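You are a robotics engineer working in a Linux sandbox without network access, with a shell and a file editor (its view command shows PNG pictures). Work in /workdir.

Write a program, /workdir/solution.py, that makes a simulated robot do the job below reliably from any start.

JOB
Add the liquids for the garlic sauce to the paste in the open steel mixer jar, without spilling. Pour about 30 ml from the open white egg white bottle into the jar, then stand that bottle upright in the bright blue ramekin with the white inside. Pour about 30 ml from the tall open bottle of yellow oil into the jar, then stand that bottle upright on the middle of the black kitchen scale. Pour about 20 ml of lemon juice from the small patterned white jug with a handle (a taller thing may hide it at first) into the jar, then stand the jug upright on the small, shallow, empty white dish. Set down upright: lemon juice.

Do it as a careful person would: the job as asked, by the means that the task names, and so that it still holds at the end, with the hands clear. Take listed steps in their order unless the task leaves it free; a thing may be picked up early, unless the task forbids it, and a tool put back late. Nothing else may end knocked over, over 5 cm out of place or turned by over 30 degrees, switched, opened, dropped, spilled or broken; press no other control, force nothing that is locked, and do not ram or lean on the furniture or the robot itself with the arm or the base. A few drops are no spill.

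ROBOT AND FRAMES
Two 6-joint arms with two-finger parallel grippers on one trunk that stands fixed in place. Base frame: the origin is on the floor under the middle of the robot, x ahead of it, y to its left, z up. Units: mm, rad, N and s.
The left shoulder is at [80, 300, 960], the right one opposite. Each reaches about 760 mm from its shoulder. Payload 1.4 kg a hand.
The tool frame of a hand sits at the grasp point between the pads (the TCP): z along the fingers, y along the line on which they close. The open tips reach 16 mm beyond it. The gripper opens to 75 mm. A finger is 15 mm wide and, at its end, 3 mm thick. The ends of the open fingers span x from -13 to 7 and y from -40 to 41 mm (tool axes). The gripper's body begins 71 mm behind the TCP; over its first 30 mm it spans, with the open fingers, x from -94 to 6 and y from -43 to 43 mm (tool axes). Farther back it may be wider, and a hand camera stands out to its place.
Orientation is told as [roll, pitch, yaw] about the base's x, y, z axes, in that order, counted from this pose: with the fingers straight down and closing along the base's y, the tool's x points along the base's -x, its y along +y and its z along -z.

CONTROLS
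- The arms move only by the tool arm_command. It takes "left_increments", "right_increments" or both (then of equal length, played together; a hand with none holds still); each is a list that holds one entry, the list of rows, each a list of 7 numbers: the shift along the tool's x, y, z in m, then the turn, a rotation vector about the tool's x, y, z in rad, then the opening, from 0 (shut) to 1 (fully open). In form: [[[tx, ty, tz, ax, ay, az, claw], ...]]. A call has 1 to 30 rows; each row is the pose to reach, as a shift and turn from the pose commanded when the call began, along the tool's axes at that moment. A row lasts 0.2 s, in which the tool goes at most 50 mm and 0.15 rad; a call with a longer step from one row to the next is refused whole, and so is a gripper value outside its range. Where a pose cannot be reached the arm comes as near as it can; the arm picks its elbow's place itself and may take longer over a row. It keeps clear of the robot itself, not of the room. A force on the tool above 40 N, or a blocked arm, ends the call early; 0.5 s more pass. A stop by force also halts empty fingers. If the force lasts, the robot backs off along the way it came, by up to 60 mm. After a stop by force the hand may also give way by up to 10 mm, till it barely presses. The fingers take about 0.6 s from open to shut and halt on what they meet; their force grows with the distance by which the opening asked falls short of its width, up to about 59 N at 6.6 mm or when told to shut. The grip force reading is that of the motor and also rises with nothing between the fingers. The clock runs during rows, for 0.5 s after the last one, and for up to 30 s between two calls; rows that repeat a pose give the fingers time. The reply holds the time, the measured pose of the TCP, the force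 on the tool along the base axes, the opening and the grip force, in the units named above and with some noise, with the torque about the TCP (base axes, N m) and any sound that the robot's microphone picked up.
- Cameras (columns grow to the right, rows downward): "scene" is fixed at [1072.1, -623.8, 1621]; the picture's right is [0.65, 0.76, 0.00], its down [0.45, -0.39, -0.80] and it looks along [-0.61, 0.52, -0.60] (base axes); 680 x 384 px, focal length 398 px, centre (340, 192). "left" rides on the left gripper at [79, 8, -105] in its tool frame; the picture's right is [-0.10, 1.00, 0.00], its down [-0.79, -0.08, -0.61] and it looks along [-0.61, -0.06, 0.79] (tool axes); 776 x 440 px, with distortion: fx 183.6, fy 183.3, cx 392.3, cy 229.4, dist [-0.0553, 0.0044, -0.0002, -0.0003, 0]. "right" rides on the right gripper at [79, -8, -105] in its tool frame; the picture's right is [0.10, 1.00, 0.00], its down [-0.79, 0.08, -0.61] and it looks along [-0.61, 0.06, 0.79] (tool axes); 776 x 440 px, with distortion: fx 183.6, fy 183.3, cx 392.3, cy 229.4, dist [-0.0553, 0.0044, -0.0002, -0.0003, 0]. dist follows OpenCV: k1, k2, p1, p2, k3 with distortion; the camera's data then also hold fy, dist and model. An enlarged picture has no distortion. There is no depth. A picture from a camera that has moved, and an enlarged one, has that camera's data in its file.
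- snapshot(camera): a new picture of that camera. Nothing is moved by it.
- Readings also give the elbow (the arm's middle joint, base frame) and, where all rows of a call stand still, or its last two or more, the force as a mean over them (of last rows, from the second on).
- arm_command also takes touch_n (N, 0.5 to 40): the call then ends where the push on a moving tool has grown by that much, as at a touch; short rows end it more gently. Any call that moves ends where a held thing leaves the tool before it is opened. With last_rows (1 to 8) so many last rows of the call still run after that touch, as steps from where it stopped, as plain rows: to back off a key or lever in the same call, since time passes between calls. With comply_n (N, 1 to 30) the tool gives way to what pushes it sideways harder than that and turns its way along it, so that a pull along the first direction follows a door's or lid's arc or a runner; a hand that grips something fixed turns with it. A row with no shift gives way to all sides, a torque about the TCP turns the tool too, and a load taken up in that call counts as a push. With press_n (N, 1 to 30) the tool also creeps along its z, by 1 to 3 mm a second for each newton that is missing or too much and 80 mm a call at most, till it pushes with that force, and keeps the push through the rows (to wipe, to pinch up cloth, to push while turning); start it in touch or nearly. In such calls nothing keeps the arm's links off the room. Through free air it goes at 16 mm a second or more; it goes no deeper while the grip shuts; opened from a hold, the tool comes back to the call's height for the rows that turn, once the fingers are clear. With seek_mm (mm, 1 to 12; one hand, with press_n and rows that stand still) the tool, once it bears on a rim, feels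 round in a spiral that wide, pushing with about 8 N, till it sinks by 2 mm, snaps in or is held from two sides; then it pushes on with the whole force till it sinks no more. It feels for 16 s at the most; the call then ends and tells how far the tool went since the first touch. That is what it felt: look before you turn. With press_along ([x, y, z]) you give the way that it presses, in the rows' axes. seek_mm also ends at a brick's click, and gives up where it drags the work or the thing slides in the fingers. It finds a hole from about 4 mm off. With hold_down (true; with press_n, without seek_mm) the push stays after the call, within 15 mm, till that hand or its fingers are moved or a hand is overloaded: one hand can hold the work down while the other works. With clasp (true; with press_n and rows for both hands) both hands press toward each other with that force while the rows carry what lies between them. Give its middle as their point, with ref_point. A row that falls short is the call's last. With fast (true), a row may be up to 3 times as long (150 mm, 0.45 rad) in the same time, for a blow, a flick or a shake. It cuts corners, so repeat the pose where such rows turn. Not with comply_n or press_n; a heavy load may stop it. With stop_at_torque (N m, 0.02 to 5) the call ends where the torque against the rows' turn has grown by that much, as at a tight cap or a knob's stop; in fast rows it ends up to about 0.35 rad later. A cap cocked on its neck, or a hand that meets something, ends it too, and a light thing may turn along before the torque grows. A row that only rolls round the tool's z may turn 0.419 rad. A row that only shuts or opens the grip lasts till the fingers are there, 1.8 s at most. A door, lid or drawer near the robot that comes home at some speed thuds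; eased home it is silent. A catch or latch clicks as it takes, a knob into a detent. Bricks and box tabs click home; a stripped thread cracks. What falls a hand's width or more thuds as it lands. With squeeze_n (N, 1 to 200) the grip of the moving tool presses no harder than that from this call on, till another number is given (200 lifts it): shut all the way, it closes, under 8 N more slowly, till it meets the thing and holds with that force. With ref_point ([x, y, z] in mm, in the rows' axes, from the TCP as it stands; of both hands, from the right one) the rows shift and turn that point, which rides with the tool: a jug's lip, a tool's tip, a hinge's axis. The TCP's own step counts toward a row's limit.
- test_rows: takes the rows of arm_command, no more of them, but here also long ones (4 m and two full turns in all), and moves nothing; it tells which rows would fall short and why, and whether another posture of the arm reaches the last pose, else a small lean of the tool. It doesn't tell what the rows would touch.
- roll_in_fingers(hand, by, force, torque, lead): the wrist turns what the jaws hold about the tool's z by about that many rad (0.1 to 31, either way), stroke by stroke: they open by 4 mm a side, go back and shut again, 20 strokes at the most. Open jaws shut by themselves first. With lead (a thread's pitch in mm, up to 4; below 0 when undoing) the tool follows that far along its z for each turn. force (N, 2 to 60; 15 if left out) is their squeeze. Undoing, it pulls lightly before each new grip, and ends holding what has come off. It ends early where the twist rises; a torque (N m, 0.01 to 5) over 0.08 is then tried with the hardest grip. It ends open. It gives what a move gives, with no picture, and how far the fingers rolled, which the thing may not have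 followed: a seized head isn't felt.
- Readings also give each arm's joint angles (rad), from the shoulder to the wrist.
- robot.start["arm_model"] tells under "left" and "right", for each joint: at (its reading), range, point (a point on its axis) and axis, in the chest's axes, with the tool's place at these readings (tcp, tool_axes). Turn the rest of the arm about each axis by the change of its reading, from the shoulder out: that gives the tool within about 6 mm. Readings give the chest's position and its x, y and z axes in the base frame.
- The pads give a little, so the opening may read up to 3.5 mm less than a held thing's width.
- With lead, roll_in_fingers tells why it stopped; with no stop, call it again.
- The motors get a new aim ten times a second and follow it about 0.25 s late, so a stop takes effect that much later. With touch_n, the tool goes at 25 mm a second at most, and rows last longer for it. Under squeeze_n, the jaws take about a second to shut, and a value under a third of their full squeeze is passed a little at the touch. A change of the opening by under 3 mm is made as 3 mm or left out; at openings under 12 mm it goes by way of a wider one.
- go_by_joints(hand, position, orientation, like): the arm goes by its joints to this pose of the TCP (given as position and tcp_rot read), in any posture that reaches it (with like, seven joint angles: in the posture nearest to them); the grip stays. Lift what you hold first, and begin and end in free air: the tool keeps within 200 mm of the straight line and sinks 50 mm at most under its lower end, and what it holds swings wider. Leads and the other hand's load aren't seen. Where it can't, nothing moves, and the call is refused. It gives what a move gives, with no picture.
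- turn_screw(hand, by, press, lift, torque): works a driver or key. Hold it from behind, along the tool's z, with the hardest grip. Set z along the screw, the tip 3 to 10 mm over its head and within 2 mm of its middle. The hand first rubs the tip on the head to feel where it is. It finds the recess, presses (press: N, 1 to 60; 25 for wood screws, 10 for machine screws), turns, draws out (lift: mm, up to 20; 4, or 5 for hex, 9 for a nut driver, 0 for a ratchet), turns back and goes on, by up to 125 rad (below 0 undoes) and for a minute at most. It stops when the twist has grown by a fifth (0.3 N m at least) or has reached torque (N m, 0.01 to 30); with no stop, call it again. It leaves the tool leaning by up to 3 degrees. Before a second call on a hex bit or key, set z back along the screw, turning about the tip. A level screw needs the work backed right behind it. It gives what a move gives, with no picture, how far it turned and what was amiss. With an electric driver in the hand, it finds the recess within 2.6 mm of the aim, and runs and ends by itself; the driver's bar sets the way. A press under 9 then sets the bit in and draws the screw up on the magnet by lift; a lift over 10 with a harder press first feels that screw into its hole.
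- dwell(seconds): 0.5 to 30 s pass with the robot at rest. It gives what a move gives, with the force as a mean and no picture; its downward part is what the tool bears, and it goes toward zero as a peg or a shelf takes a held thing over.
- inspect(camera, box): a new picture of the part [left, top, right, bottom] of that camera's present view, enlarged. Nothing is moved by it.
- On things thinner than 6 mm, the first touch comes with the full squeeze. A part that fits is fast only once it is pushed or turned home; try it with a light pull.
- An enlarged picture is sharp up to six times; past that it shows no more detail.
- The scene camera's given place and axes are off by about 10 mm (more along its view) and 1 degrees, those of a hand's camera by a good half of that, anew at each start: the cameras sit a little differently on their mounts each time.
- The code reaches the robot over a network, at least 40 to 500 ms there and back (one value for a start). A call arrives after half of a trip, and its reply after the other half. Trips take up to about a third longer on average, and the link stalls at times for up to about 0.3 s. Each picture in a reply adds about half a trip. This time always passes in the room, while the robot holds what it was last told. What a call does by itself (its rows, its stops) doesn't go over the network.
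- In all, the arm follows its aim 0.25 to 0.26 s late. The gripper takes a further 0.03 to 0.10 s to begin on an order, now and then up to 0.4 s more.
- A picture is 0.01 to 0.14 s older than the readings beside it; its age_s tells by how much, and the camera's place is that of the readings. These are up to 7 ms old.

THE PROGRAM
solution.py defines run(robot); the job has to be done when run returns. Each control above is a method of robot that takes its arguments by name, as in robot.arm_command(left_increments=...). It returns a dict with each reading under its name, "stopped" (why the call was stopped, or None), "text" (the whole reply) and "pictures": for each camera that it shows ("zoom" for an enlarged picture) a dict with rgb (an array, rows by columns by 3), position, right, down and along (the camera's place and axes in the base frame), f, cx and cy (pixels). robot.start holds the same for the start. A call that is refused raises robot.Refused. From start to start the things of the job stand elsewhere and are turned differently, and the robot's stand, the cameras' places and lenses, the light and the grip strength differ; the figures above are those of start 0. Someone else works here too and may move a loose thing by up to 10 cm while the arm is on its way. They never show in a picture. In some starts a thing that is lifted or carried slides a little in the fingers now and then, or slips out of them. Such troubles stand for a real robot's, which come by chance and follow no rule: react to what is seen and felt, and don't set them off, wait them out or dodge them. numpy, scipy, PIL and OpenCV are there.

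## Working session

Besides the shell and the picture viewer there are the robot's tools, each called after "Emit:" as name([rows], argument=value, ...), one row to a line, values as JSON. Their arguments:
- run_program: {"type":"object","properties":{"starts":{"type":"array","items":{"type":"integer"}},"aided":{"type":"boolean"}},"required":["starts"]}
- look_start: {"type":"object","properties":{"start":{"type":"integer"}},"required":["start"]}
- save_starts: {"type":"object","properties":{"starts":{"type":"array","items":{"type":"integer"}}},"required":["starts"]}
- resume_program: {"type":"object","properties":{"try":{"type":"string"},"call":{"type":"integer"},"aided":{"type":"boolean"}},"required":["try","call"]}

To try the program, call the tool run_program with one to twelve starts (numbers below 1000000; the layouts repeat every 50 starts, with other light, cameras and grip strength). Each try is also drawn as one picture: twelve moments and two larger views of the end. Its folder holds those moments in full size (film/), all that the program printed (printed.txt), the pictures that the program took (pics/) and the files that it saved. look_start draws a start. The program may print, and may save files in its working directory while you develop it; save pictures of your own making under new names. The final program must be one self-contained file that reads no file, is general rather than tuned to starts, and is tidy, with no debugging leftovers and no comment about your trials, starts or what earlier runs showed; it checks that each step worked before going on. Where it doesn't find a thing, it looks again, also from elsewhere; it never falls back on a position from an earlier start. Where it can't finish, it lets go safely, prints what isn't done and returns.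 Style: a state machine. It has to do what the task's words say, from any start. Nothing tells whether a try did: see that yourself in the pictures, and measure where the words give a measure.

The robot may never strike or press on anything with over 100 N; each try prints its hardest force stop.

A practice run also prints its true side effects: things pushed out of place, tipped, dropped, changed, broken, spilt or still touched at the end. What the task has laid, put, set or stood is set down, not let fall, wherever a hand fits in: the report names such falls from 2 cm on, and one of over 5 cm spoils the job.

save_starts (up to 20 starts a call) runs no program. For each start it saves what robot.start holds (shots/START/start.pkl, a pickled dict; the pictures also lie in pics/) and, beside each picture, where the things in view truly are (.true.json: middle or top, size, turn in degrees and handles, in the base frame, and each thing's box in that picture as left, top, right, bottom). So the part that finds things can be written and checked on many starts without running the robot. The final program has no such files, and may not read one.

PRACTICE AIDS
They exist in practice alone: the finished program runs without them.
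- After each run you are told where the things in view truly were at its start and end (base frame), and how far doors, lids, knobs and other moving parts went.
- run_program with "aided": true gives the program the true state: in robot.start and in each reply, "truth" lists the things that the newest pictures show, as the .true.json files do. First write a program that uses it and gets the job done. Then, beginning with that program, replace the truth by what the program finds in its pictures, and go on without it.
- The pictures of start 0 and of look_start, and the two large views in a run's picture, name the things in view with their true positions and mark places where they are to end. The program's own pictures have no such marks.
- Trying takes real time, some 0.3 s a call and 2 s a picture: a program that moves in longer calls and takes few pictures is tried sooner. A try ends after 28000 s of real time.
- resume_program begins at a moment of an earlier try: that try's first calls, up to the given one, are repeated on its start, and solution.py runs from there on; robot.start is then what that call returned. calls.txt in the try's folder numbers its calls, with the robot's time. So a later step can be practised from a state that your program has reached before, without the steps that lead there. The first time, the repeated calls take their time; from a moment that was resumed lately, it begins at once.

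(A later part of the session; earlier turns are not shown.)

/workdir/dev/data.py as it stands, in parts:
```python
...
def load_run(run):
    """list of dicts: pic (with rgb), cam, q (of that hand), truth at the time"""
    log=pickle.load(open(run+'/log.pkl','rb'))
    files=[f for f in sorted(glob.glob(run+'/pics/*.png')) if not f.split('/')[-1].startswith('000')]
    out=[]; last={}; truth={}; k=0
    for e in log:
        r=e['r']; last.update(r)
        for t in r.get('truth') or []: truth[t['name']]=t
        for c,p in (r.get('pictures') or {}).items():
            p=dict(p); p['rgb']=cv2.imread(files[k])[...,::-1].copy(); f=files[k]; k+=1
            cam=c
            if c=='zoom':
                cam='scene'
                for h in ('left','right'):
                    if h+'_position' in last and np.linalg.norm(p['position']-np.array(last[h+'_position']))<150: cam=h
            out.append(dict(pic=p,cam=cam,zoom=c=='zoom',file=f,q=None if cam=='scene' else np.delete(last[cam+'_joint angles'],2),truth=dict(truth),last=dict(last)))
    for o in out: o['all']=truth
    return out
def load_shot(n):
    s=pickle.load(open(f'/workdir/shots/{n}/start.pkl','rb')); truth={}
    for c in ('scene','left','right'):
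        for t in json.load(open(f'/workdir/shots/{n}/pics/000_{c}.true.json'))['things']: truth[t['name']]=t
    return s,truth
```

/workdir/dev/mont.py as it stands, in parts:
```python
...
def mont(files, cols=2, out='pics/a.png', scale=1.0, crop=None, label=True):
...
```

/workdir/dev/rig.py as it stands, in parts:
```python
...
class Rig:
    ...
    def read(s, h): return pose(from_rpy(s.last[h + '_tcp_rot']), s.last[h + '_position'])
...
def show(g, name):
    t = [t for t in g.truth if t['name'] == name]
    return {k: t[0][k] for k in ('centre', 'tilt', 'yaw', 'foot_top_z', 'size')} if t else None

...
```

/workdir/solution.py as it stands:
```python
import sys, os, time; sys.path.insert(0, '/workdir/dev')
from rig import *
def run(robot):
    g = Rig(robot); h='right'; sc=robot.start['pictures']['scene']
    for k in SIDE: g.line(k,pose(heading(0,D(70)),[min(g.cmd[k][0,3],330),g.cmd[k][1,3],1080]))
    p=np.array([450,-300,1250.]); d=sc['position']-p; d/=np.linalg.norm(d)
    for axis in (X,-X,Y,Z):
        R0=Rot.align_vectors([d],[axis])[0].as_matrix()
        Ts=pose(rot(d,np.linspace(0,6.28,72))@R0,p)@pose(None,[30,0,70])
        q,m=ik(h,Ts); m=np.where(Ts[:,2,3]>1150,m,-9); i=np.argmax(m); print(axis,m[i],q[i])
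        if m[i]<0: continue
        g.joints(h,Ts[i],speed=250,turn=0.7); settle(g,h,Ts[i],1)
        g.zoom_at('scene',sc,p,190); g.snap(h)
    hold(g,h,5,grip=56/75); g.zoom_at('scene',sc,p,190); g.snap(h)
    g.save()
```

View /workdir/pics/a.png

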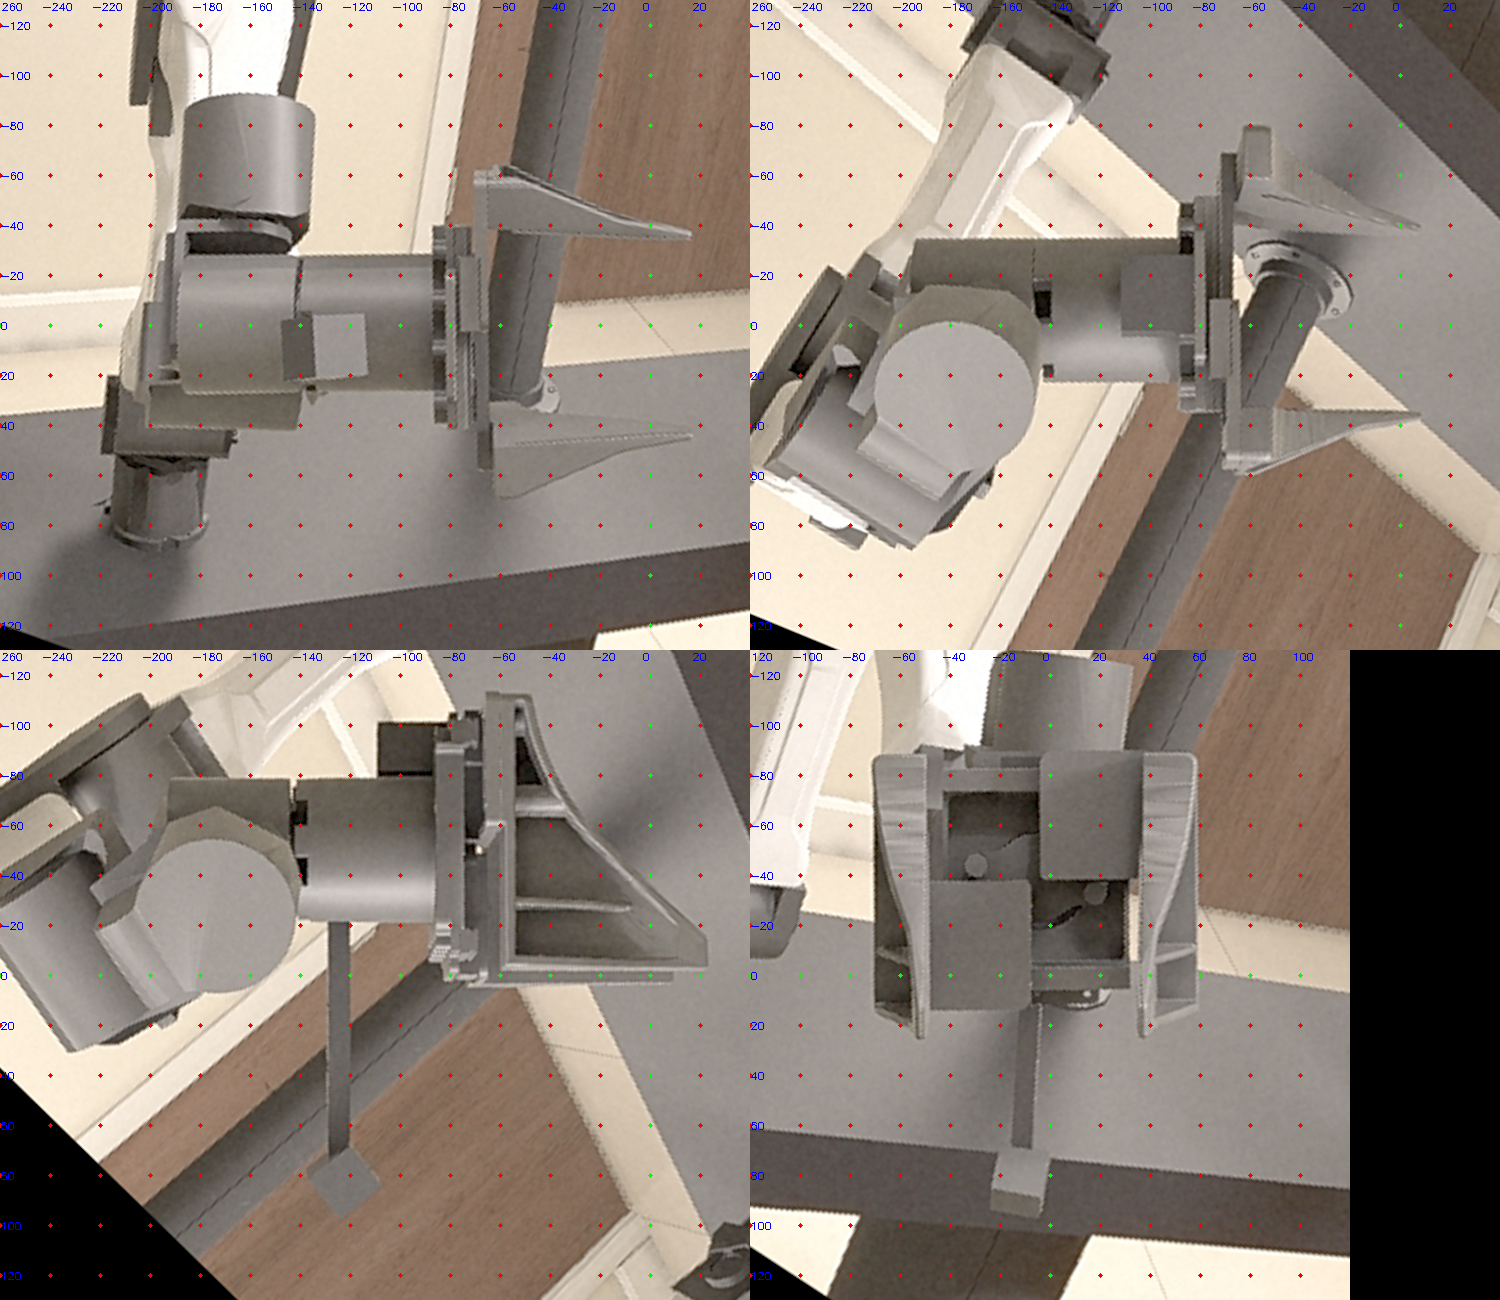

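```bash
cd /workdir; mkdir -p src
cat > src/10_geometry.py <<'E'
import math

import cv2
import numpy as np
from scipy.optimize import least_squares
from scipy.spatial.transform import Rotation

# ---------------------------------------------------------------- geometry (mm, rad)

X, Y, Z = np.eye(3)
DEG = math.pi / 180
COUNTER = 900.0


def unit(v):
    return v / np.maximum(np.linalg.norm(v, axis=-1, keepdims=True), 1e-9)


def rot(axis, angle):
    """Rotation matrices about one axis, for any array of angles."""
    cross = np.cross(np.eye(3), axis)
    angle = np.asarray(angle, float)[..., None, None]
    return np.eye(3) + np.sin(angle) * cross + (1 - np.cos(angle)) * (cross @ cross)


def turn(vector):
    return Rotation.from_rotvec(vector).as_matrix()


def turn_of(matrix):
    return Rotation.from_matrix(matrix).as_rotvec()


def pose(R=np.eye(3), p=(0, 0, 0)):
    R, p = np.asarray(R, float), np.asarray(p, float)
    T = np.zeros(np.broadcast_shapes(R.shape[:-2], p.shape[:-1]) + (4, 4))
    T[..., :3, :3], T[..., :3, 3], T[..., 3, 3] = R, p, 1
    return T


def shift(*p):
    return pose(p=p if len(p) == 3 else p[0])


def inv(T):
    back = np.swapaxes(T[..., :3, :3], -1, -2)
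    return pose(back, -(back @ T[..., :3, 3:])[..., 0])


def apply(T, points):
    points = np.asarray(points, float)
    return points @ np.swapaxes(T[..., :3, :3], -1, -2) + (T[..., None, :3, 3] if points.ndim > 1 else T[..., :3, 3])


def nudged(T, delta):
    """T shifted by delta[:3] and turned about its origin by delta[3:], both in base axes."""
    return pose(turn(delta[3:]) @ T[:3, :3], T[:3, 3] + delta[:3])


def difference(A, B):
    """The delta that nudges B onto A."""
    return np.r_[A[:3, 3] - B[:3, 3], turn_of(A[:3, :3] @ B[:3, :3].T)]


def between(A, B, count=12):
    return np.array([nudged(A, u * difference(B, A)) for u in np.linspace(0, 1, count)])


def polar(radius, angle, z=0.0):
    return np.stack(np.broadcast_arrays(radius * np.cos(angle), radius * np.sin(angle), z), -1)


def azimuth(v):
    return np.arctan2(v[..., 1], v[..., 0])


def wrap(angle):
    return (angle + math.pi) % (2 * math.pi) - math.pi


def lean(T):
    """The angle between a frame's z and the vertical."""
    return math.acos(np.clip(T[2, 2], -1, 1))


def heading(bearing, dip, roll=0.0):
    """Tool axes with the fingers pointing along a bearing, dipped below level, and the camera underneath."""
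    return rot(Z, bearing) @ rot(Y, math.pi / 2 + np.asarray(dip)) @ rot(Z, roll)


def along(line, step):
    """Evenly spaced points on a polyline, and its direction at each."""
    line = np.asarray(line, float)
    run = np.r_[0, np.cumsum(np.linalg.norm(np.diff(line, axis=0), axis=1))]
    count = max(1, round(run[-1] / step))
    at = (np.arange(count) + 0.5) * run[-1] / count
    points = np.stack([np.interp(at, run, column) for column in line.T], -1)
    return points, unit(np.diff(line, axis=0))[np.searchsorted(run, at) - 1]


# ---------------------------------------------------------------- arm kinematics

SIDE = {'left': 1.0, 'right': -1.0}
UPPER_ARM, FOREARM, FOREARM_BEND, WRIST = 264.0, 252.2, 0.2402, 74.0
WRIST_TO_TCP = np.array([44.0, 0.0, 166.4])
JOINT_RANGE = np.array([[-2.583, 3.019], [-1.536, 2.059], [0.035, 3.054],
                        [-1.536, 1.536], [0.035, 3.107], [-2.059, 2.059]])


def arm_base(hand):
    return np.array([60.0, 300.0 * SIDE[hand], 960.0])


def chain(hand, q):
    """Tool poses and the places of shoulder, elbow, forearm end and wrist for arrays of joint angles."""
    q, side = np.asarray(q, float), SIDE[hand]
    bearing = -side * q[..., 0]
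    pitch = q[..., 1] + q[..., 2] + q[..., 3]
    links = [arm_base(hand) + polar(20.0, bearing)]
    for length, angle in (UPPER_ARM, q[..., 1]), (FOREARM, q[..., 1] + q[..., 2] - FOREARM_BEND), (WRIST, pitch):
        links.append(links[-1] + length * polar(np.sin(angle), bearing, np.cos(angle)))
    R = rot(Z, bearing) @ rot(Y, pitch) @ rot(X, side * (math.pi / 2 - q[..., 4])) @ rot(Z, -side * q[..., 5])
    return pose(R, links[-1] + R @ WRIST_TO_TCP), np.stack(links, -2)


def forward(hand, q):
    return chain(hand, q)[0]


def inverse(hand, T):
    """Joint angles for arrays of tool poses, and the angle left to the nearest limit (below 0: out of reach)."""
    side, R = SIDE[hand], T[..., :3, :3]
    wrist = T[..., :3, 3] - R @ WRIST_TO_TCP - arm_base(hand)
    bearing = azimuth(wrist)
    M = rot(Z, -bearing) @ R
    pitch = (np.arctan2(M[..., 0, 2], M[..., 2, 2]) + 0.8) % (2 * math.pi) - 0.8
    out = np.hypot(wrist[..., 0], wrist[..., 1]) - 20 - WRIST * np.sin(pitch)
    up = wrist[..., 2] - WRIST * np.cos(pitch)
    stretch = (out ** 2 + up ** 2 - UPPER_ARM ** 2 - FOREARM ** 2) / (2 * UPPER_ARM * FOREARM)
    bend = np.arccos(np.clip(stretch, -1, 1))
    shoulder = np.arctan2(out, up) - np.arctan2(FOREARM * np.sin(bend), UPPER_ARM + FOREARM * np.cos(bend))
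    elbow = bend + FOREARM_BEND
    q = np.stack([-side * bearing, shoulder, elbow, pitch - shoulder - elbow,
                  math.pi / 2 + side * np.arcsin(np.clip(M[..., 1, 2], -1, 1)),
                  -side * np.arctan2(M[..., 1, 0], M[..., 1, 1])], -1)
    spare = np.minimum(q - JOINT_RANGE[:, 0], JOINT_RANGE[:, 1] - q).min(-1)
    return q, np.minimum(spare, bend - 0.25 - np.maximum(stretch - 1, 0))


E
cat > src/20_shapes.py <<'E'
# ---------------------------------------------------------------- shapes of the things

# A cue is the change of (lightness, redness, yellowness) across an edge, or on a line against both its sides.
ANY, DARKER, LIGHTER = (0, 0, 0), (-1, 0, 0), (1, 0, 0)
BLUER, TEAL, YELLOW, BROWN = (-0.3, -0.3, -0.9), (-0.5, -1.0, -0.5), (0, 0.5, 1.0), (-0.7, 0.7, 0.4)


class Shape:
    """The outline of a thing in its own frame, z up from the middle of its foot.

    wall:    (radius, z) from foot to top, for a round thing
    outline: (lowest z, highest z, cue) of the stretches of the wall that show as a silhouette
    rings:   (radius, z, cue, width); width 0 is an edge, its cue holding on the side of the thing's middle
    wires:   (polyline, cue, width) fixed in the thing; an edge's cue holds on its left, seen from above
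    tubes:   (polyline, radius, cue), such as a handle
    paint:   (colour, radius, z) of surfaces that face a camera
    """

    def __init__(self, wall, outline=(), rings=(), wires=(), tubes=(), paint=()):
        self.wall = np.array(wall, float)
        self.outline, self.rings, self.wires, self.tubes, self.paint = outline, rings, wires, tubes, paint
        self.radius, self.height = self.wall.max(0)

    def radius_at(self, z):
        return np.interp(z, self.wall[:, 1], self.wall[:, 0])

    def hides(self, points, eye, margin=-0.8):
        """Whether the lines from these points to the eye pass through the body."""
        ray = unit(eye - points)
        level = np.maximum(np.hypot(ray[:, 0], ray[:, 1]), 0.2)
        nearest = -(points[:, :2] * ray[:, :2]).sum(1) / level ** 2
        run = nearest[:, None] + np.linspace(-1, 1, 13) * self.radius / level[:, None]
        run = np.clip(run, 2.0, np.linalg.norm(eye - points, axis=1)[:, None])
        x, y, z = np.moveaxis(points[:, None] + run[..., None] * ray[:, None], -1, 0)
        return ((z > -margin) & (z < self.height + margin) & (np.hypot(x, y) < self.radius_at(z) + margin)).any(1)

    def round_edges(self, eye, step):
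        bearing = azimuth(eye)
        wall, slope = along(self.wall, step)
        for low, high, cue in self.outline:
            keep = (wall[:, 1] > low) & (wall[:, 1] < high) & (slope[:, 1] > 0.3)
            (r, z), (dr, dz) = wall[keep].T, slope[keep].T
            cosine = (r + dr / dz * (eye[2] - z)) / max(math.hypot(*eye[:2]), 1.0)
            r, z, dr, dz, cosine = (a[np.abs(cosine) < 0.95] for a in (r, z, dr, dz, cosine))
            for angle in bearing + np.arccos(cosine), bearing - np.arccos(cosine):
                yield polar(r, angle, z), polar(dr, angle, dz), polar(-dz, angle, dr), cue, 0
        for r, z, cue, width in self.rings:
            angle = bearing + np.linspace(0, 2 * math.pi, max(12, round(2 * math.pi * r / step)), endpoint=False)
            points = polar(r, angle, z)
            inward = polar(-0.2, angle, 1.0 if z < self.height / 2 else -1.0) if z < self.height - 4 else polar(-1.0, angle)
            yield points, polar(1.0, angle + math.pi / 2), inward, cue, width

    def turned_edges(self, eye, step):
        for line, cue, width in self.wires:
            points, direction = along(line, step)
            yield points, direction, np.cross(Z, direction), cue, width
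        for line, radius, cue in self.tubes:
            points, direction = along(line, step)
            aside = unit(np.cross(direction, eye - points))
            for sign in 1, -1:
                yield points + sign * radius * aside, direction, -sign * aside, cue, 0

    def edges(self, eye, step, round_part=True, turned_part=True):
        """Rows of [point, direction, inward direction, cue, width] for the edges that an eye there sees."""
        parts = [*(self.round_edges(eye, step) if round_part else ()),
                 *(self.turned_edges(eye, step) if turned_part else ())]
        rows = np.vstack([np.c_[p, d, i, np.tile([*cue, width], (len(p), 1))] for p, d, i, cue, width in parts])
        return rows[~self.hides(rows[:, :3], eye)]


def rounded_rectangle(half_x, half_y, corner, z):
    angle = np.linspace(0, math.pi / 2, 5)
    arcs = [polar(corner, angle + k * math.pi / 2, z) + [sx * (half_x - corner), sy * (half_y - corner), 0]
            for k, (sx, sy) in enumerate([(1, 1), (-1, 1), (-1, -1), (1, -1)])]
    return np.vstack(arcs + [arcs[0][:1]])


def upright_curve(points):
    return [(x, 0, z) for x, z in points]


def jug_rim(radius):
    angle = np.linspace(-math.pi, math.pi, 49)
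    return polar(radius + 7.0 * np.exp(-(angle / 0.36) ** 2), angle, 79.5)


# The jug's spout points along its x, the jar's handle too; the scale's display lies toward its -x.
SHAPES = {
    'egg': Shape(
        [(25, 0), (28, 5), (28, 93), (26.5, 99), (15, 119), (15, 138)], [(4, 118, ANY), (124, 138, ANY)],
        [(25.5, 0.5, ANY, 0), (28.1, 20, TEAL, 2), (28.1, 78.5, TEAL, 2), (16.8, 121.5, TEAL, 3), (15, 138, ANY, 0)],
        paint=[('white', 28, 10), ('white', 28, 87), ('white', 21, 109), ('white', 15, 131)]),
    'oil': Shape(
        [(28, 0), (30.8, 6), (30.8, 138), (13.5, 192), (13.5, 218)], [(4, 190, ANY)],
        [(28.5, 0.5, ANY, 0), (31, 44, BROWN, 2.5), (31, 111.5, BROWN, 2.5), (15.2, 201, YELLOW, 3)],
        paint=[('yellow', 30.8, 20), ('yellow', 30.8, 33)]),
    'jug': Shape(
        [(21.5, 0), (22.5, 3), (28.5, 22), (29.5, 29), (28.5, 38), (24.5, 55), (23.3, 64), (24, 80)], [(2, 70, ANY)],
        [(21.8, 0.5, ANY, 0)], [(jug_rim(23.0), LIGHTER, 2.5)],
        [(upright_curve([(-28, 66.5), (-38, 69.5), (-50, 65), (-57.5, 54), (-56, 44), (-48, 33), (-38, 23), (-32, 21)]), 3.8, ANY)],
        [('white', 27, 16), ('white', 28, 40), ('white', 23.5, 64)]),
    'jar': Shape(
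        [(53.5, 0), (53.5, 18), (56, 19), (56, 42), (58, 44), (61, 60), (72, 165), (80, 168), (80, 171)],
        [(1, 41, DARKER), (46, 160, ANY)],
        [(53.5, 0, DARKER, 0), (56.5, 42, LIGHTER, 0), (80, 169, ANY, 0), (71.5, 171, ANY, 0)],
        tubes=[(upright_curve([(100, 60), (103, 158)]), 11.5, DARKER)],
        paint=[('black', 53.5, 10), ('black', 56, 30)]),
    'ramekin': Shape(
        [(42, 0), (43.5, 38), (45, 40), (45, 44), (43, 46)], [(1, 44, BLUER)],
        [(42, 0, BLUER, 0), (43, 46, tuple(-c for c in BLUER), 0)],
        paint=[('blue', 42.5, 10), ('blue', 43.5, 34)]),
    'dish': Shape(
        [(30, 0), (32, 3), (42, 10), (46.5, 20), (47.3, 25), (46, 26)], [(8, 25, ANY)],
        [(47.2, 25, ANY, 0)],
        paint=[('white', 0, 10), ('white', 18, 12), ('white', -25, 12)]),
    'scale': Shape(
        [(1, 0), (1, 17)],
        wires=[(rounded_rectangle(110, 85, 18, 17), DARKER, 0),
               (rounded_rectangle(15, 31, 1, 18) + [-84, 9, 0], LIGHTER, 0)],
        paint=[('black', r, 18) for r in (-60, -30, 0, 40, 70)]),
}


E
cat > src/30_vision.py <<'E'
# ---------------------------------------------------------------- pictures

CAMERA_AT = {hand: np.array([79.0, 8.0 * side, -105.0]) for hand, side in SIDE.items()}


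def remap(image, uv):
    flat = uv.reshape(len(uv), -1, 2).astype(np.float32)
    values = cv2.remap(image, flat, None, cv2.INTER_LINEAR, borderMode=cv2.BORDER_REPLICATE)
    return values.reshape(uv.shape[:-1] + image.shape[2:])


def blurred(image, sigma):
    return cv2.GaussianBlur(image, (0, 0), sigma)


class View:
    """A picture with the pose of its camera, first as told and then as corrected."""

    def __init__(self, picture, camera):
        self.camera, self.rgb = camera, np.asarray(picture['rgb'])
        self.focal = np.array([picture['f'], picture.get('fy') or picture['f']], float)
        self.centre = np.array([picture['cx'], picture['cy']], float)
        self.dist = picture.get('dist')
        axes = np.array([picture['right'], picture['down'], picture['along']]).T
        self.pose = self.told = pose(turn(turn_of(axes)), picture['position'])
        self.size = np.array(self.rgb.shape[1::-1])
        red, green, blue = np.moveaxis(np.log(self.rgb.astype(np.float32) + 24), -1, 0)
        self.tones = np.dstack([(red + green + blue) / 3, red - green, (red + green) / 2 - blue])
        self.free = np.ones(self.rgb.shape[:2], np.uint8)
        self.kept = {}

    @property
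    def eye(self):
        return self.pose[:3, 3]

    def distortion(self, x, y):
        k1, k2, p1, p2, k3 = self.dist
        r2 = x * x + y * y
        gain = r2 * (k1 + r2 * (k2 + r2 * k3))
        return np.stack([x * gain + 2 * p1 * x * y + p2 * (r2 + 2 * x * x),
                         y * gain + 2 * p2 * x * y + p1 * (r2 + 2 * y * y)], -1)

    def pixels_of_local(self, local):
        xy = np.clip(local[..., :2] / np.maximum(local[..., 2:], 1.0), -6, 6)
        if self.dist is not None:
            xy = xy + self.distortion(xy[..., 0], xy[..., 1])
        return self.centre + self.focal * xy

    def pixels(self, points):
        return self.pixels_of_local((points - self.eye) @ self.pose[:3, :3])

    def rays(self, uv):
        """Unit rays through pixels, in the camera's axes."""
        xy = seen = (uv - self.centre) / self.focal
        for _ in range(0 if self.dist is None else 20):
            xy = seen - self.distortion(xy[..., 0], xy[..., 1])
        return unit(np.concatenate([xy, np.ones_like(xy[..., :1])], -1))

    def pixels_per_mm(self, point):
        across = np.linalg.svd((point - self.eye)[None])[2][1:]
        return np.linalg.norm(self.pixels(point + across) - self.pixels(point), axis=1).mean()

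    def shows(self, uv):
        inside = ((uv > 2) & (uv < self.size - 3)).all(-1)
        column, row = np.moveaxis(np.clip(uv, 0, self.size - 1).astype(int), -1, 0)
        return inside & (self.free[row, column] > 0)

    def cover(self, points):
        """Leave out the part of the picture that a convex body takes up."""
        local = (points - self.eye) @ self.pose[:3, :3]
        if (local[:, 2] > 10).sum() > 2:
            hull = cv2.convexHull(self.pixels_of_local(local[local[:, 2] > 10]).astype(np.int32))
            cv2.fillConvexPoly(self.free, hull, 0)

    def soft(self, sigma):
        key = 2 ** (round(2 * math.log2(sigma)) / 2)
        if key not in self.kept:
            self.kept[key] = blurred(self.tones, key)
        return self.kept[key]

    def edge_map(self, tolerance):
        """How clearly an edge of each of eight directions passes each pixel, over what clutter would give."""
        key = 'edges', round(math.log2(tolerance) * 1.5)
        if key not in self.kept:
            tolerance = 2 ** (key[1] / 1.5)
            soft = self.soft(max(0.7, tolerance / 3)) * np.float32([1, 1.3, 1.3])
            gx, gy = (cv2.Sobel(soft, -1, dx, 1 - dx, scale=0.125) for dx in (1, 0))
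            xx, yy, xy = (gx * gx).sum(2), (gy * gy).sum(2), (gx * gy).sum(2)
            size, angle = np.sqrt(np.hypot(xx - yy, 2 * xy)), np.arctan2(2 * xy, xx - yy) / 2
            grid = np.dstack(np.meshgrid(*(np.arange(n, dtype=np.float32) for n in self.size)))
            step = np.dstack([np.cos(angle), np.sin(angle)])
            crest = (size >= remap(size, grid + step)) & (size > remap(size, grid - step))
            strength = crest * size ** 2 / (size ** 2 + np.float32(0.014) ** 2)
            layers = []
            for k in range(8):
                layer = strength * np.exp(5 * (np.cos(2 * angle - np.float32(k * math.pi / 4)) - 1))
                near = np.minimum(blurred(layer, tolerance) * (2.5 * tolerance), 1)
                layers.append(near - 0.7 * cv2.blur(near, (int(9 * tolerance),) * 2))
            self.kept[key] = np.dstack(layers)
        return self.kept[key]

    def edge_support(self, uv, normals, tolerance):
        column, row = np.moveaxis(np.clip(uv + 0.5, 0, self.size - 1).astype(int), -1, 0)
        layer = np.round(azimuth(normals) * 8 / math.pi).astype(int) % 8
        return self.edge_map(tolerance)[row, column, layer] * self.shows(uv)

    def normals(self, points, directions, inwards):
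        """The pixels of edge points and the unit normals there, pointing to the cue's side."""
        uv = self.pixels(points)
        tangent = self.pixels(points + 0.5 * directions) - uv
        normal = unit(np.stack([-tangent[..., 1], tangent[..., 0]], -1))
        flip = ((self.pixels(points + 0.5 * inwards) - uv) * normal).sum(-1, keepdims=True) < 0
        return uv, np.where(flip, -normal, normal)


def level_with_room(view, reach):
    """The camera's true axes, as the room's straight lines tell them, and their information matrix."""
    grey = (np.sqrt(cv2.cvtColor(view.rgb, cv2.COLOR_RGB2GRAY) / 255.0) * 255).astype(np.uint8)
    found = cv2.createLineSegmentDetector(cv2.LSD_REFINE_STD, 0.8, 0.6, 1.0).detect(grey)[0]
    lines = np.zeros((0, 2, 2)) if found is None else found.reshape(-1, 2, 2).astype(float)
    lines = lines[(np.linalg.norm(lines[:, 0] - lines[:, 1], axis=1) > 12) & view.shows(lines.mean(1))]
    length = np.linalg.norm(lines[:, 0] - lines[:, 1], axis=1)
    ends = view.rays(lines) @ view.pose[:3, :3].T
    planes = unit(np.cross(ends[:, 0], ends[:, 1]))
    noise = (0.004 + 0.35 / length)[:, None] * np.sqrt(np.maximum(1 - unit(ends.sum(1)) ** 2, 0.02))
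    steps = np.arange(-reach, reach + 1e-6, 1.1 * DEG)
    trials = turn(np.stack(np.meshgrid(steps, steps, steps), -1).reshape(-1, 3)).astype(np.float32)
    misfit = (planes.astype(np.float32) @ trials.transpose(0, 2, 1)) ** 2 / (noise ** 2 + 0.008 ** 2).astype(np.float32)
    R = trials[np.argmax(np.exp(-0.5 * misfit.min(2)) @ length)].astype(float)
    for k in range(12):
        turned, spread = planes @ R.T, np.hypot(noise, 0.008 * 0.6 ** k)
        axis = np.abs(turned / spread).argmin(1)
        spread = spread[np.arange(len(axis)), axis]
        error = turned[np.arange(len(axis)), axis] / spread
        slope = np.cross(turned, np.eye(3)[axis]) / spread[:, None]
        weighted = slope.T * np.exp(-0.5 * (error / 1.5) ** 2)
        information = weighted @ slope + np.eye(3) / 0.1 ** 2
        R = turn(-np.linalg.solve(information, weighted @ error)) @ R
    return turn(turn_of(R)) @ view.pose[:3, :3], information


# ---------------------------------------------------------------- fitting shapes to pictures

WINDOW = 9


def edge_peaks(view, uv, normals, cues, widths, spacing):
    """Strength and place (in steps of spacing) of the edges met along each normal."""
    margin = 4
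    steps = np.arange(-WINDOW - margin - 1, WINDOW + margin + 2)
    tangents = normals[:, ::-1] * [1, -1]
    grid = (uv[:, None, None] + spacing * (steps[:, None, None] * normals[:, None, None]
                                           + np.array([-1.5, 0, 1.5])[:, None] * tangents[:, None, None]))
    samples = remap(view.soft(max(0.6, 0.5 * spacing)), grid)
    profile, middle = samples.mean(2), np.arange(margin, len(steps) - margin)
    change = profile[:, middle + 1] - profile[:, middle - 1]
    edge = np.where(cues.any(1)[:, None], (change * cues[:, None]).sum(2), np.linalg.norm(change, axis=2))
    gap = np.clip(np.round(widths / spacing + 1), 2, margin).astype(int)[:, None]
    tone, rows = (profile * cues[:, None]).sum(2), np.arange(len(uv))[:, None]
    before, after = tone[:, middle] - tone[rows, middle - gap], tone[:, middle] - tone[rows, middle + gap]
    line = np.where(np.minimum(before, after) > -0.3 * np.maximum(before, after), (before + after) / 2, 0)
    response = np.maximum(np.where(widths[:, None] > 0, line, edge), 0)
    lengthwise = np.linalg.norm(samples[:, middle, 2] - samples[:, middle, 0], axis=2)
    strength = response ** 2 / (response ** 2 + 1.5 * lengthwise ** 2 + 0.03 ** 2)
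    strength *= 0.7 + 0.3 * response / np.maximum(response.max(1, keepdims=True), 1e-6)
    low, mid, high = response[:, :-2], response[:, 1:-1], response[:, 2:]
    place = np.arange(-WINDOW, WINDOW + 1) + np.clip((high - low) / np.maximum(4 * mid - 2 * low - 2 * high, 1e-6), -0.5, 0.5)
    return strength[:, 1:-1] * ((mid >= low) & (mid > high)), place


class Match:
    """A shape fitted to one view: its pose, how well its edges agree, the share in sight, and its information."""

    def __init__(self, view, pose_found, score=0.0, seen=0.0, information=np.zeros((6, 6))):
        self.view, self.pose, self.score, self.seen, self.information = view, pose_found, score, seen, information
        self.local = inv(view.pose) @ pose_found


def best_shift(strength, slopes, prior):
    """The step, over a grid of the three best told directions, that lays most edges on peaks."""
    whiten = np.linalg.cholesky(np.linalg.inv(prior))
    _, size, axes = np.linalg.svd(slopes @ whiten, full_matrices=False)
    size = size[:3] / math.sqrt(len(slopes))
    counts = np.minimum(np.round(2.5 * size / 0.7), [9, 9, 4])
    grid = np.stack(np.meshgrid(*[np.arange(-n, n + 1) * 0.7 / s for n, s in zip(counts, size)]), -1).reshape(-1, 3)
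    trials = grid @ axes[:3] @ whiten.T
    wide = np.pad(strength, ((0, 0), (2, 2)))
    wide = np.maximum(wide, 0.75 * np.maximum(np.roll(wide, 1, 1), np.roll(wide, -1, 1)))
    index = np.clip(np.round(trials @ slopes.T).astype(int) + WINDOW + 2, 0, wide.shape[1] - 1)
    return trials[np.argmax(wide[np.arange(len(slopes)), index].mean(1) - 0.008 * (grid ** 2).sum(1))]


def fit(view, shape, start, spread, reach=10.0, blockers=(), turned_part=True):
    """Fit a shape's edges to a view. spread: how far each of the six freedoms may be off; reach: mm to search."""
    prior = np.diag(1 / np.maximum(spread, 1e-4) ** 2)
    scale = view.pixels_per_mm(apply(start, [0, 0, shape.height / 2]))
    finest = max(1.0, 0.55 * scale)
    T = start
    for level, spacing in enumerate(np.geomspace(max(finest, reach * scale / (WINDOW - 2)), finest, 3)):
        rows = shape.edges(apply(inv(T), view.eye), max(2.5, 3.0 / scale), turned_part=turned_part)
        points = apply(T, rows[:, :3])
        uv, normals = view.normals(points, rows[:, 3:6] @ T[:3, :3].T, rows[:, 6:9] @ T[:3, :3].T)
        keep = view.shows(uv)
        for other, at in blockers:
            keep &= ~other.hides(apply(inv(at), points), apply(inv(at), view.eye), 2.0)
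        if keep.sum() < 12:
            return Match(view, start)
        rows, points, uv, normals = rows[keep], points[keep], uv[keep], normals[keep]
        strength, place = edge_peaks(view, uv, normals, rows[:, 9:12], rows[:, 12] * scale, spacing)
        slopes = np.stack([((view.pixels(points + 0.1 * axis) - uv) * normals).sum(1) for axis in (X, Y, Z)], 1) * 10 / spacing
        slopes = np.c_[slopes, np.cross(points - T[:3, 3], slopes)]
        step = best_shift(strength, slopes, prior) if level == 0 else np.zeros(6)
        noise = max(2.0, math.sqrt(len(rows) / 25))
        for sigma in 1.8, 1.4, 1.1, 0.9, 0.9:
            error = place - (slopes @ step)[:, None]
            weights = strength * np.exp(-0.5 * (error / sigma) ** 2)
            pick = np.arange(len(rows)), weights.argmax(1)
            weighted = slopes.T * weights[pick] / (0.4 * noise) ** 2
            information = weighted @ slopes
            step = step + np.linalg.solve(information + prior, weighted @ error[pick] - prior @ (difference(T, start) + step))
        T = nudged(T, step)
    return Match(view, T, weights[pick].mean(), keep.mean(), information)


E
cat > dev/build.py <<'E'
import glob,sys
src=''.join(open(f).read() for f in sorted(glob.glob('/workdir/src/*.py'))).rstrip()+'\n'
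open('/workdir/dev/sol.py','w').write(src)
if len(sys.argv)>1: open('/workdir/solution.py','w').write(src)
E
cat > dev/util.py <<'E'
from sol import *
from data import *
from mont import mont
import time
np.set_printoptions(precision=2, suppress=True, linewidth=170)
NAMES={'egg':'egg white bottle','oil':'oil bottle','jug':'lemon juice jug','jar':'steel mixer jar','ramekin':'ramekin','dish':'dip dish','scale':'kitchen scale'}
def true_pose(truth,k):
    t=truth[NAMES[k]]; c=np.array(t['centre'],float); yaw=math.radians(t['yaw']); c[2]=t['foot_top_z'][0]
    if k=='jar': c-=polar(16.,yaw)
    if k=='jug': c-=polar(15.,yaw); yaw+=math.pi
    if k=='scale': yaw+=math.pi/2
    return pose(rot(Z,yaw),c)
def draw(view,items,scale=1,crop=None,step=2.5):
    im=view.rgb[...,::-1].copy()
    if crop is not None: x0,y0,x1,y1=crop; im=im[y0:y1,x0:x1]
    else: x0=y0=0
    im=cv2.resize(im,None,fx=scale,fy=scale,interpolation=cv2.INTER_CUBIC)
    for shape,T,*col in items:
        rows=shape.edges(apply(inv(T),view.eye),step); uv=view.pixels(apply(T,rows[:,:3]))
        for p in (uv-[x0,y0]+0.5)*scale-0.5:
            if np.abs(p).max()<5000: cv2.circle(im,tuple(np.round(p*4).astype(int)),4,col[0] if col else (0,0,255),-1,cv2.LINE_AA,2)
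    return im
def closeup(view,shape,T,size=420,step=3,extra=()):
    rows=shape.edges(apply(inv(T),view.eye),3); uv=view.pixels(apply(T,rows[:,:3]))
    c=(uv.min(0)+uv.max(0))/2; r=(uv.max(0)-uv.min(0)).max()*0.58+3
    x0,y0=np.maximum(c-r,0).astype(int); x1,y1=np.minimum(c+r,view.size).astype(int)
    if x1<=x0+2 or y1<=y0+2: return np.zeros((size,size,3),np.uint8)
    im=draw(view,[(shape,T),*extra],size/(2*r+1),(x0,y0,x1,y1),step)
    return im if view.camera=='scene' else im[::-1,::-1].copy()
E
cat > dev/t_prof.py <<'E'
from util import *
from scipy.spatial.transform import Rotation
ims=[]
def corrected(o,wide):
    w=View(wide['pic'],wide['cam']); R,_=level_with_room(w,7*DEG); v=View(o['pic'],o['cam']); v.pose=pose(R,v.eye); return v
D5=load_run('runs/005_start0'); tr=load_shot(0)[1]
jobs=[(corrected(D5[1],D5[0]),k) for k in('oil','jug','jar')]+[(corrected(D5[6],D5[5]),'egg')]
for n,ks in ((2,['oil','dish']),(3,['jug']),(4,['jar']),(5,['scale']),(7,['dish']),(1,['egg','ramekin'])):
    p=json.load(open(f'runs/003_start0/pics/{n:03d}_zoom.json')); p['rgb']=cv2.imread(f'runs/003_start0/pics/{n:03d}_zoom.png')[...,::-1]
    v=View(p,'scene'); v.pose=nudged(v.pose,np.r_[0,0,0,np.radians([-1.18,.2,.65])]); jobs+=[(v,k) for k in ks]
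for v,k in jobs:
    T=true_pose(tr,k); T0=T
    if v.camera=='right': T=shift(0,0,20)@T
    t=time.time(); m=fit(v,SHAPES[k],T,[12,12,12,.003,.003,.05],20,[(SHAPES[j],true_pose(tr,j)) for j in ['jar'] if j!=k and v.camera=='scene'])
    print(k,v.camera,round(m.score,2),round(m.seen,2),difference(m.pose,T0)*[1,1,1,57,57,57],round(time.time()-t,3))
    ims.append(closeup(v,SHAPES[k],m.pose,480,4))
mont(ims,4)
E
python3 dev/build.py; python3 dev/t_prof.py
```

```text
oil right 0.44 1.0 [ 9.97 -3.98 12.23  0.32 -0.09 -0.08] 0.042
jug right 0.58 1.0 [ 5.57 -6.   12.22 -0.22  0.11  3.36] 0.03
jar right 0.43 1.0 [ 9.1  -4.9  13.73  0.06  0.16 -2.64] 0.073
egg left 0.45 1.0 [ 5.02  4.81  4.11  0.1  -0.09  0.02] 0.04
oil scene 0.52 1.0 [ -4.03  -2.69 -10.59   0.04  -0.12  -0.05] 0.032
dish scene 0.71 1.0 [ -6.53  -2.   -13.85  -0.47  -0.03   0.03] 0.019
jug scene 0.58 1.0 [  3.86 -10.42   1.32   0.23   0.07  -0.05] 0.035
jar scene 0.54 1.0 [ 1.06 -6.96 -4.3   0.3   0.04  0.11] 0.044
scale scene 0.58 1.0 [  4.1  -13.08   5.87   0.18  -0.3   -0.17] 0.033
dish scene 0.74 1.0 [ -4.9   -2.9  -12.11  -0.44  -0.05   0.06] 0.021
egg scene 0.43 0.67 [-2.85 -2.4  -8.69 -0.01 -0.07 -0.  ] 0.03
ramekin scene 0.67 0.57 [-1.29 -3.45 -8.13 -0.11 -0.   -0.03] 0.011
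```

View /workdir/pics/a.png

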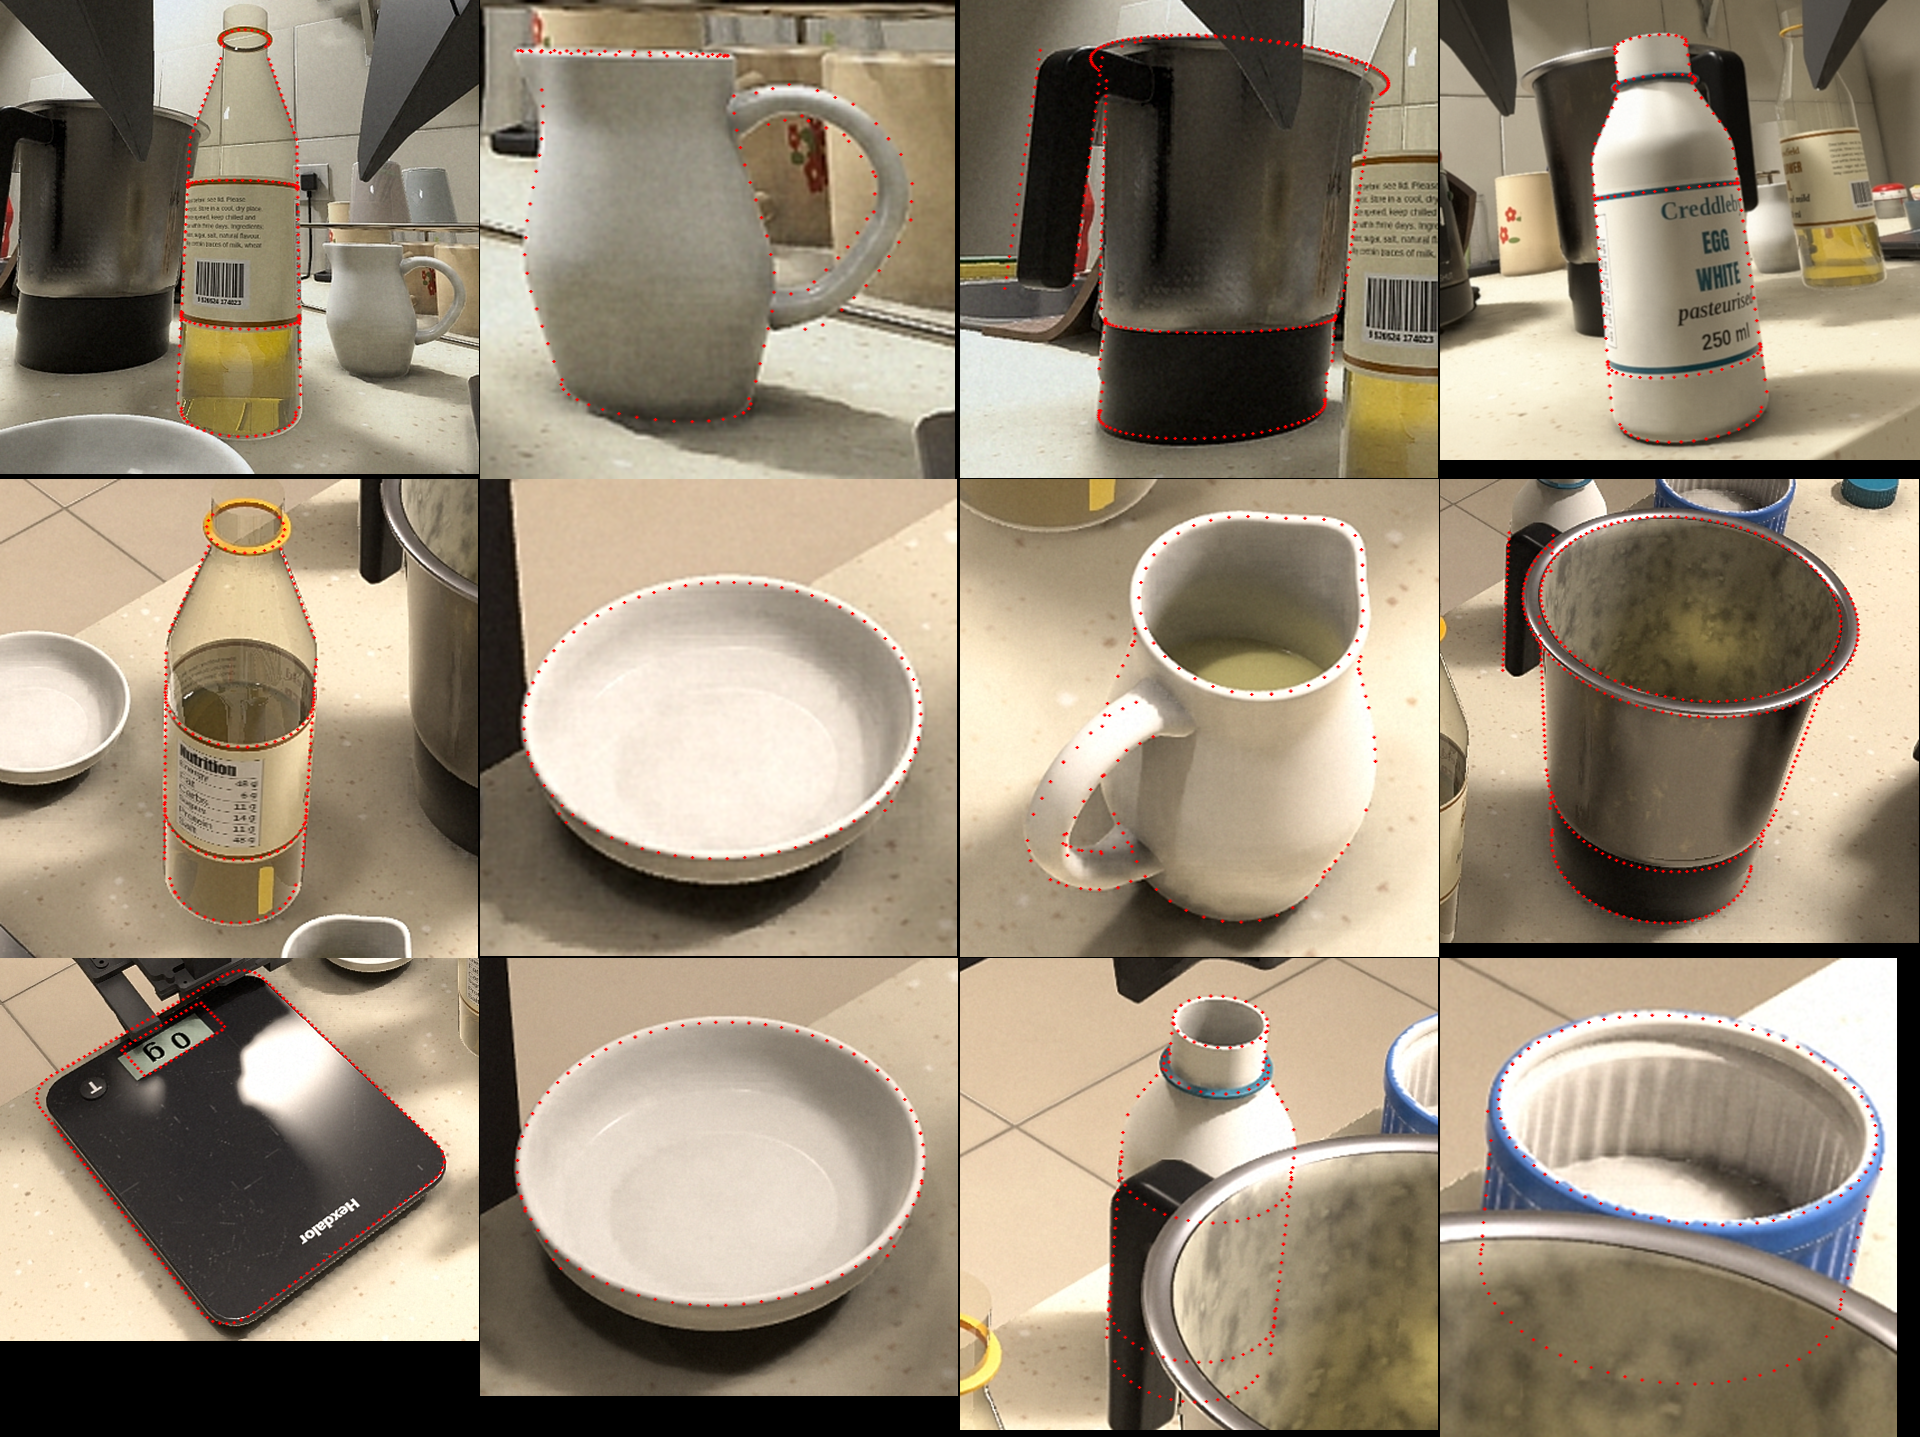

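```bash
cd /workdir; cat > src/25_robot_shape.py <<'E'
# ---------------------------------------------------------------- shape of the robot

FULL_OPENING = 75.0
# Along a finger: tool z, how far its back reaches in x, and its thickness.
FINGER = np.array([(16, -8, 3), (4, -19, 4.5), (-8, -30, 7), (-20, -42, 11), (-33, -55, 16), (-46, -85, 21), (-58, -94, 24)], float)


def block(*spans, step=14.0):
    """Points on the faces of a box."""
    grid = np.stack(np.meshgrid(*[np.linspace(a, b, 2 + int((b - a) / step)) for a, b in spans]), -1).reshape(-1, 3)
    return grid[np.any((grid == grid.min(0)) | (grid == grid.max(0)), axis=1)]


def hand_parts(hand, opening):
    """Points on the convex parts of a hand, in its tool frame: two fingers, palm, motor and camera."""
    fingers = [np.array([(x, side * (opening / 2 + y), z) for z, back, thick in FINGER for y in (0, thick)
                         for x in np.linspace(7, back, 2 + int((7 - back) / 18))]) for side in (1, -1)]
    palm = block((-95, 7), (-43, 43), (-87, -62), step=18)
    motor = polar(30.0, np.arange(10)[:, None] * math.pi / 5, np.linspace(-90, -190, 5)).reshape(-1, 3) - 44 * X
    camera = np.vstack([block((74, 103), (-11, 11), (-135, -106)), [(x, 0, -122) for x in range(-10, 75, 14)]])
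    return [*fingers, palm, motor, camera + 9 * SIDE[hand] * Y]


def finger_outline(opening):
    """The edges of both fingers that their own camera sees against the room."""
    wires = []
    for side in 1, -1:
        inner = [(back, side * opening / 2, z) for z, back, _ in FINGER[3::-1]]
        outer = [(7, side * (opening / 2 + thick), z) for z, _, thick in FINGER[:5]]
        wires.append((inner + [(7, side * opening / 2, 16)] + outer, ANY, 0))
    return Shape([(0, 0), (0, 1)], wires=wires)


E
cat > dev/t_fing.py <<'E'
from util import *
def mount(hand):
    s=SIDE[hand]; A=np.array([[-0.10*s,1.0,0.0],[-0.79,-0.08*s,-0.61],[-0.61,-0.06*s,0.79]]); return pose(turn(turn_of(A.T)),CAMERA_AT[hand])
D5=load_run('runs/005_start0'); ims=[]
F=finger_outline(75)
for o in (D5[4],D5[7]):
    v=View(o['pic'],o['cam']); T=forward(o['cam'],o['q']); print((inv(T)@v.pose).round(4))
    m=fit(v,F,T,[4,4,4,.01,.01,.01],8); print(m.score,difference(pose(),inv(T)@m.pose)*[1,1,1,57,57,57])
    ims.append(draw(v,[(F,m.pose)],1.2,step=1.5))
for o in (D5[0],D5[5]):
    v=View(o['pic'],o['cam']); T=forward(o['cam'],o['q'])
    m=fit(v,F,T,[4,4,4,.01,.01,.01],8); print(m.score,difference(pose(),inv(T)@m.pose)*[1,1,1,57,57,57])
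    ims.append(draw(v,[(F,m.pose)],3,(240,180,550,356),step=1.5))
mont(ims,2)
E
python3 dev/build.py; python3 dev/t_fing.py
```

```text
[[   0.1    -0.79   -0.61   79.66]
 [   1.      0.08    0.06   -7.18]
 [  -0.     -0.61    0.79 -105.25]
 [   0.      0.      0.      1.  ]]
0.6785056254256739 [ 2.75  5.37 -0.08  0.36  0.52  0.01]
[[  -0.1    -0.79   -0.61   79.  ]
 [   1.     -0.08   -0.06    8.  ]
 [  -0.     -0.61    0.79 -104.74]
 [   0.      0.      0.      1.  ]]
0.7138343659594689 [ 5.73  0.76  7.39 -0.17  1.08  0.82]
0.6855225985715997 [ 2.55  5.47  0.06  0.3   0.31 -0.25]
0.7377058512927934 [ 5.66  0.79  7.55 -0.16  0.94  0.46]
```

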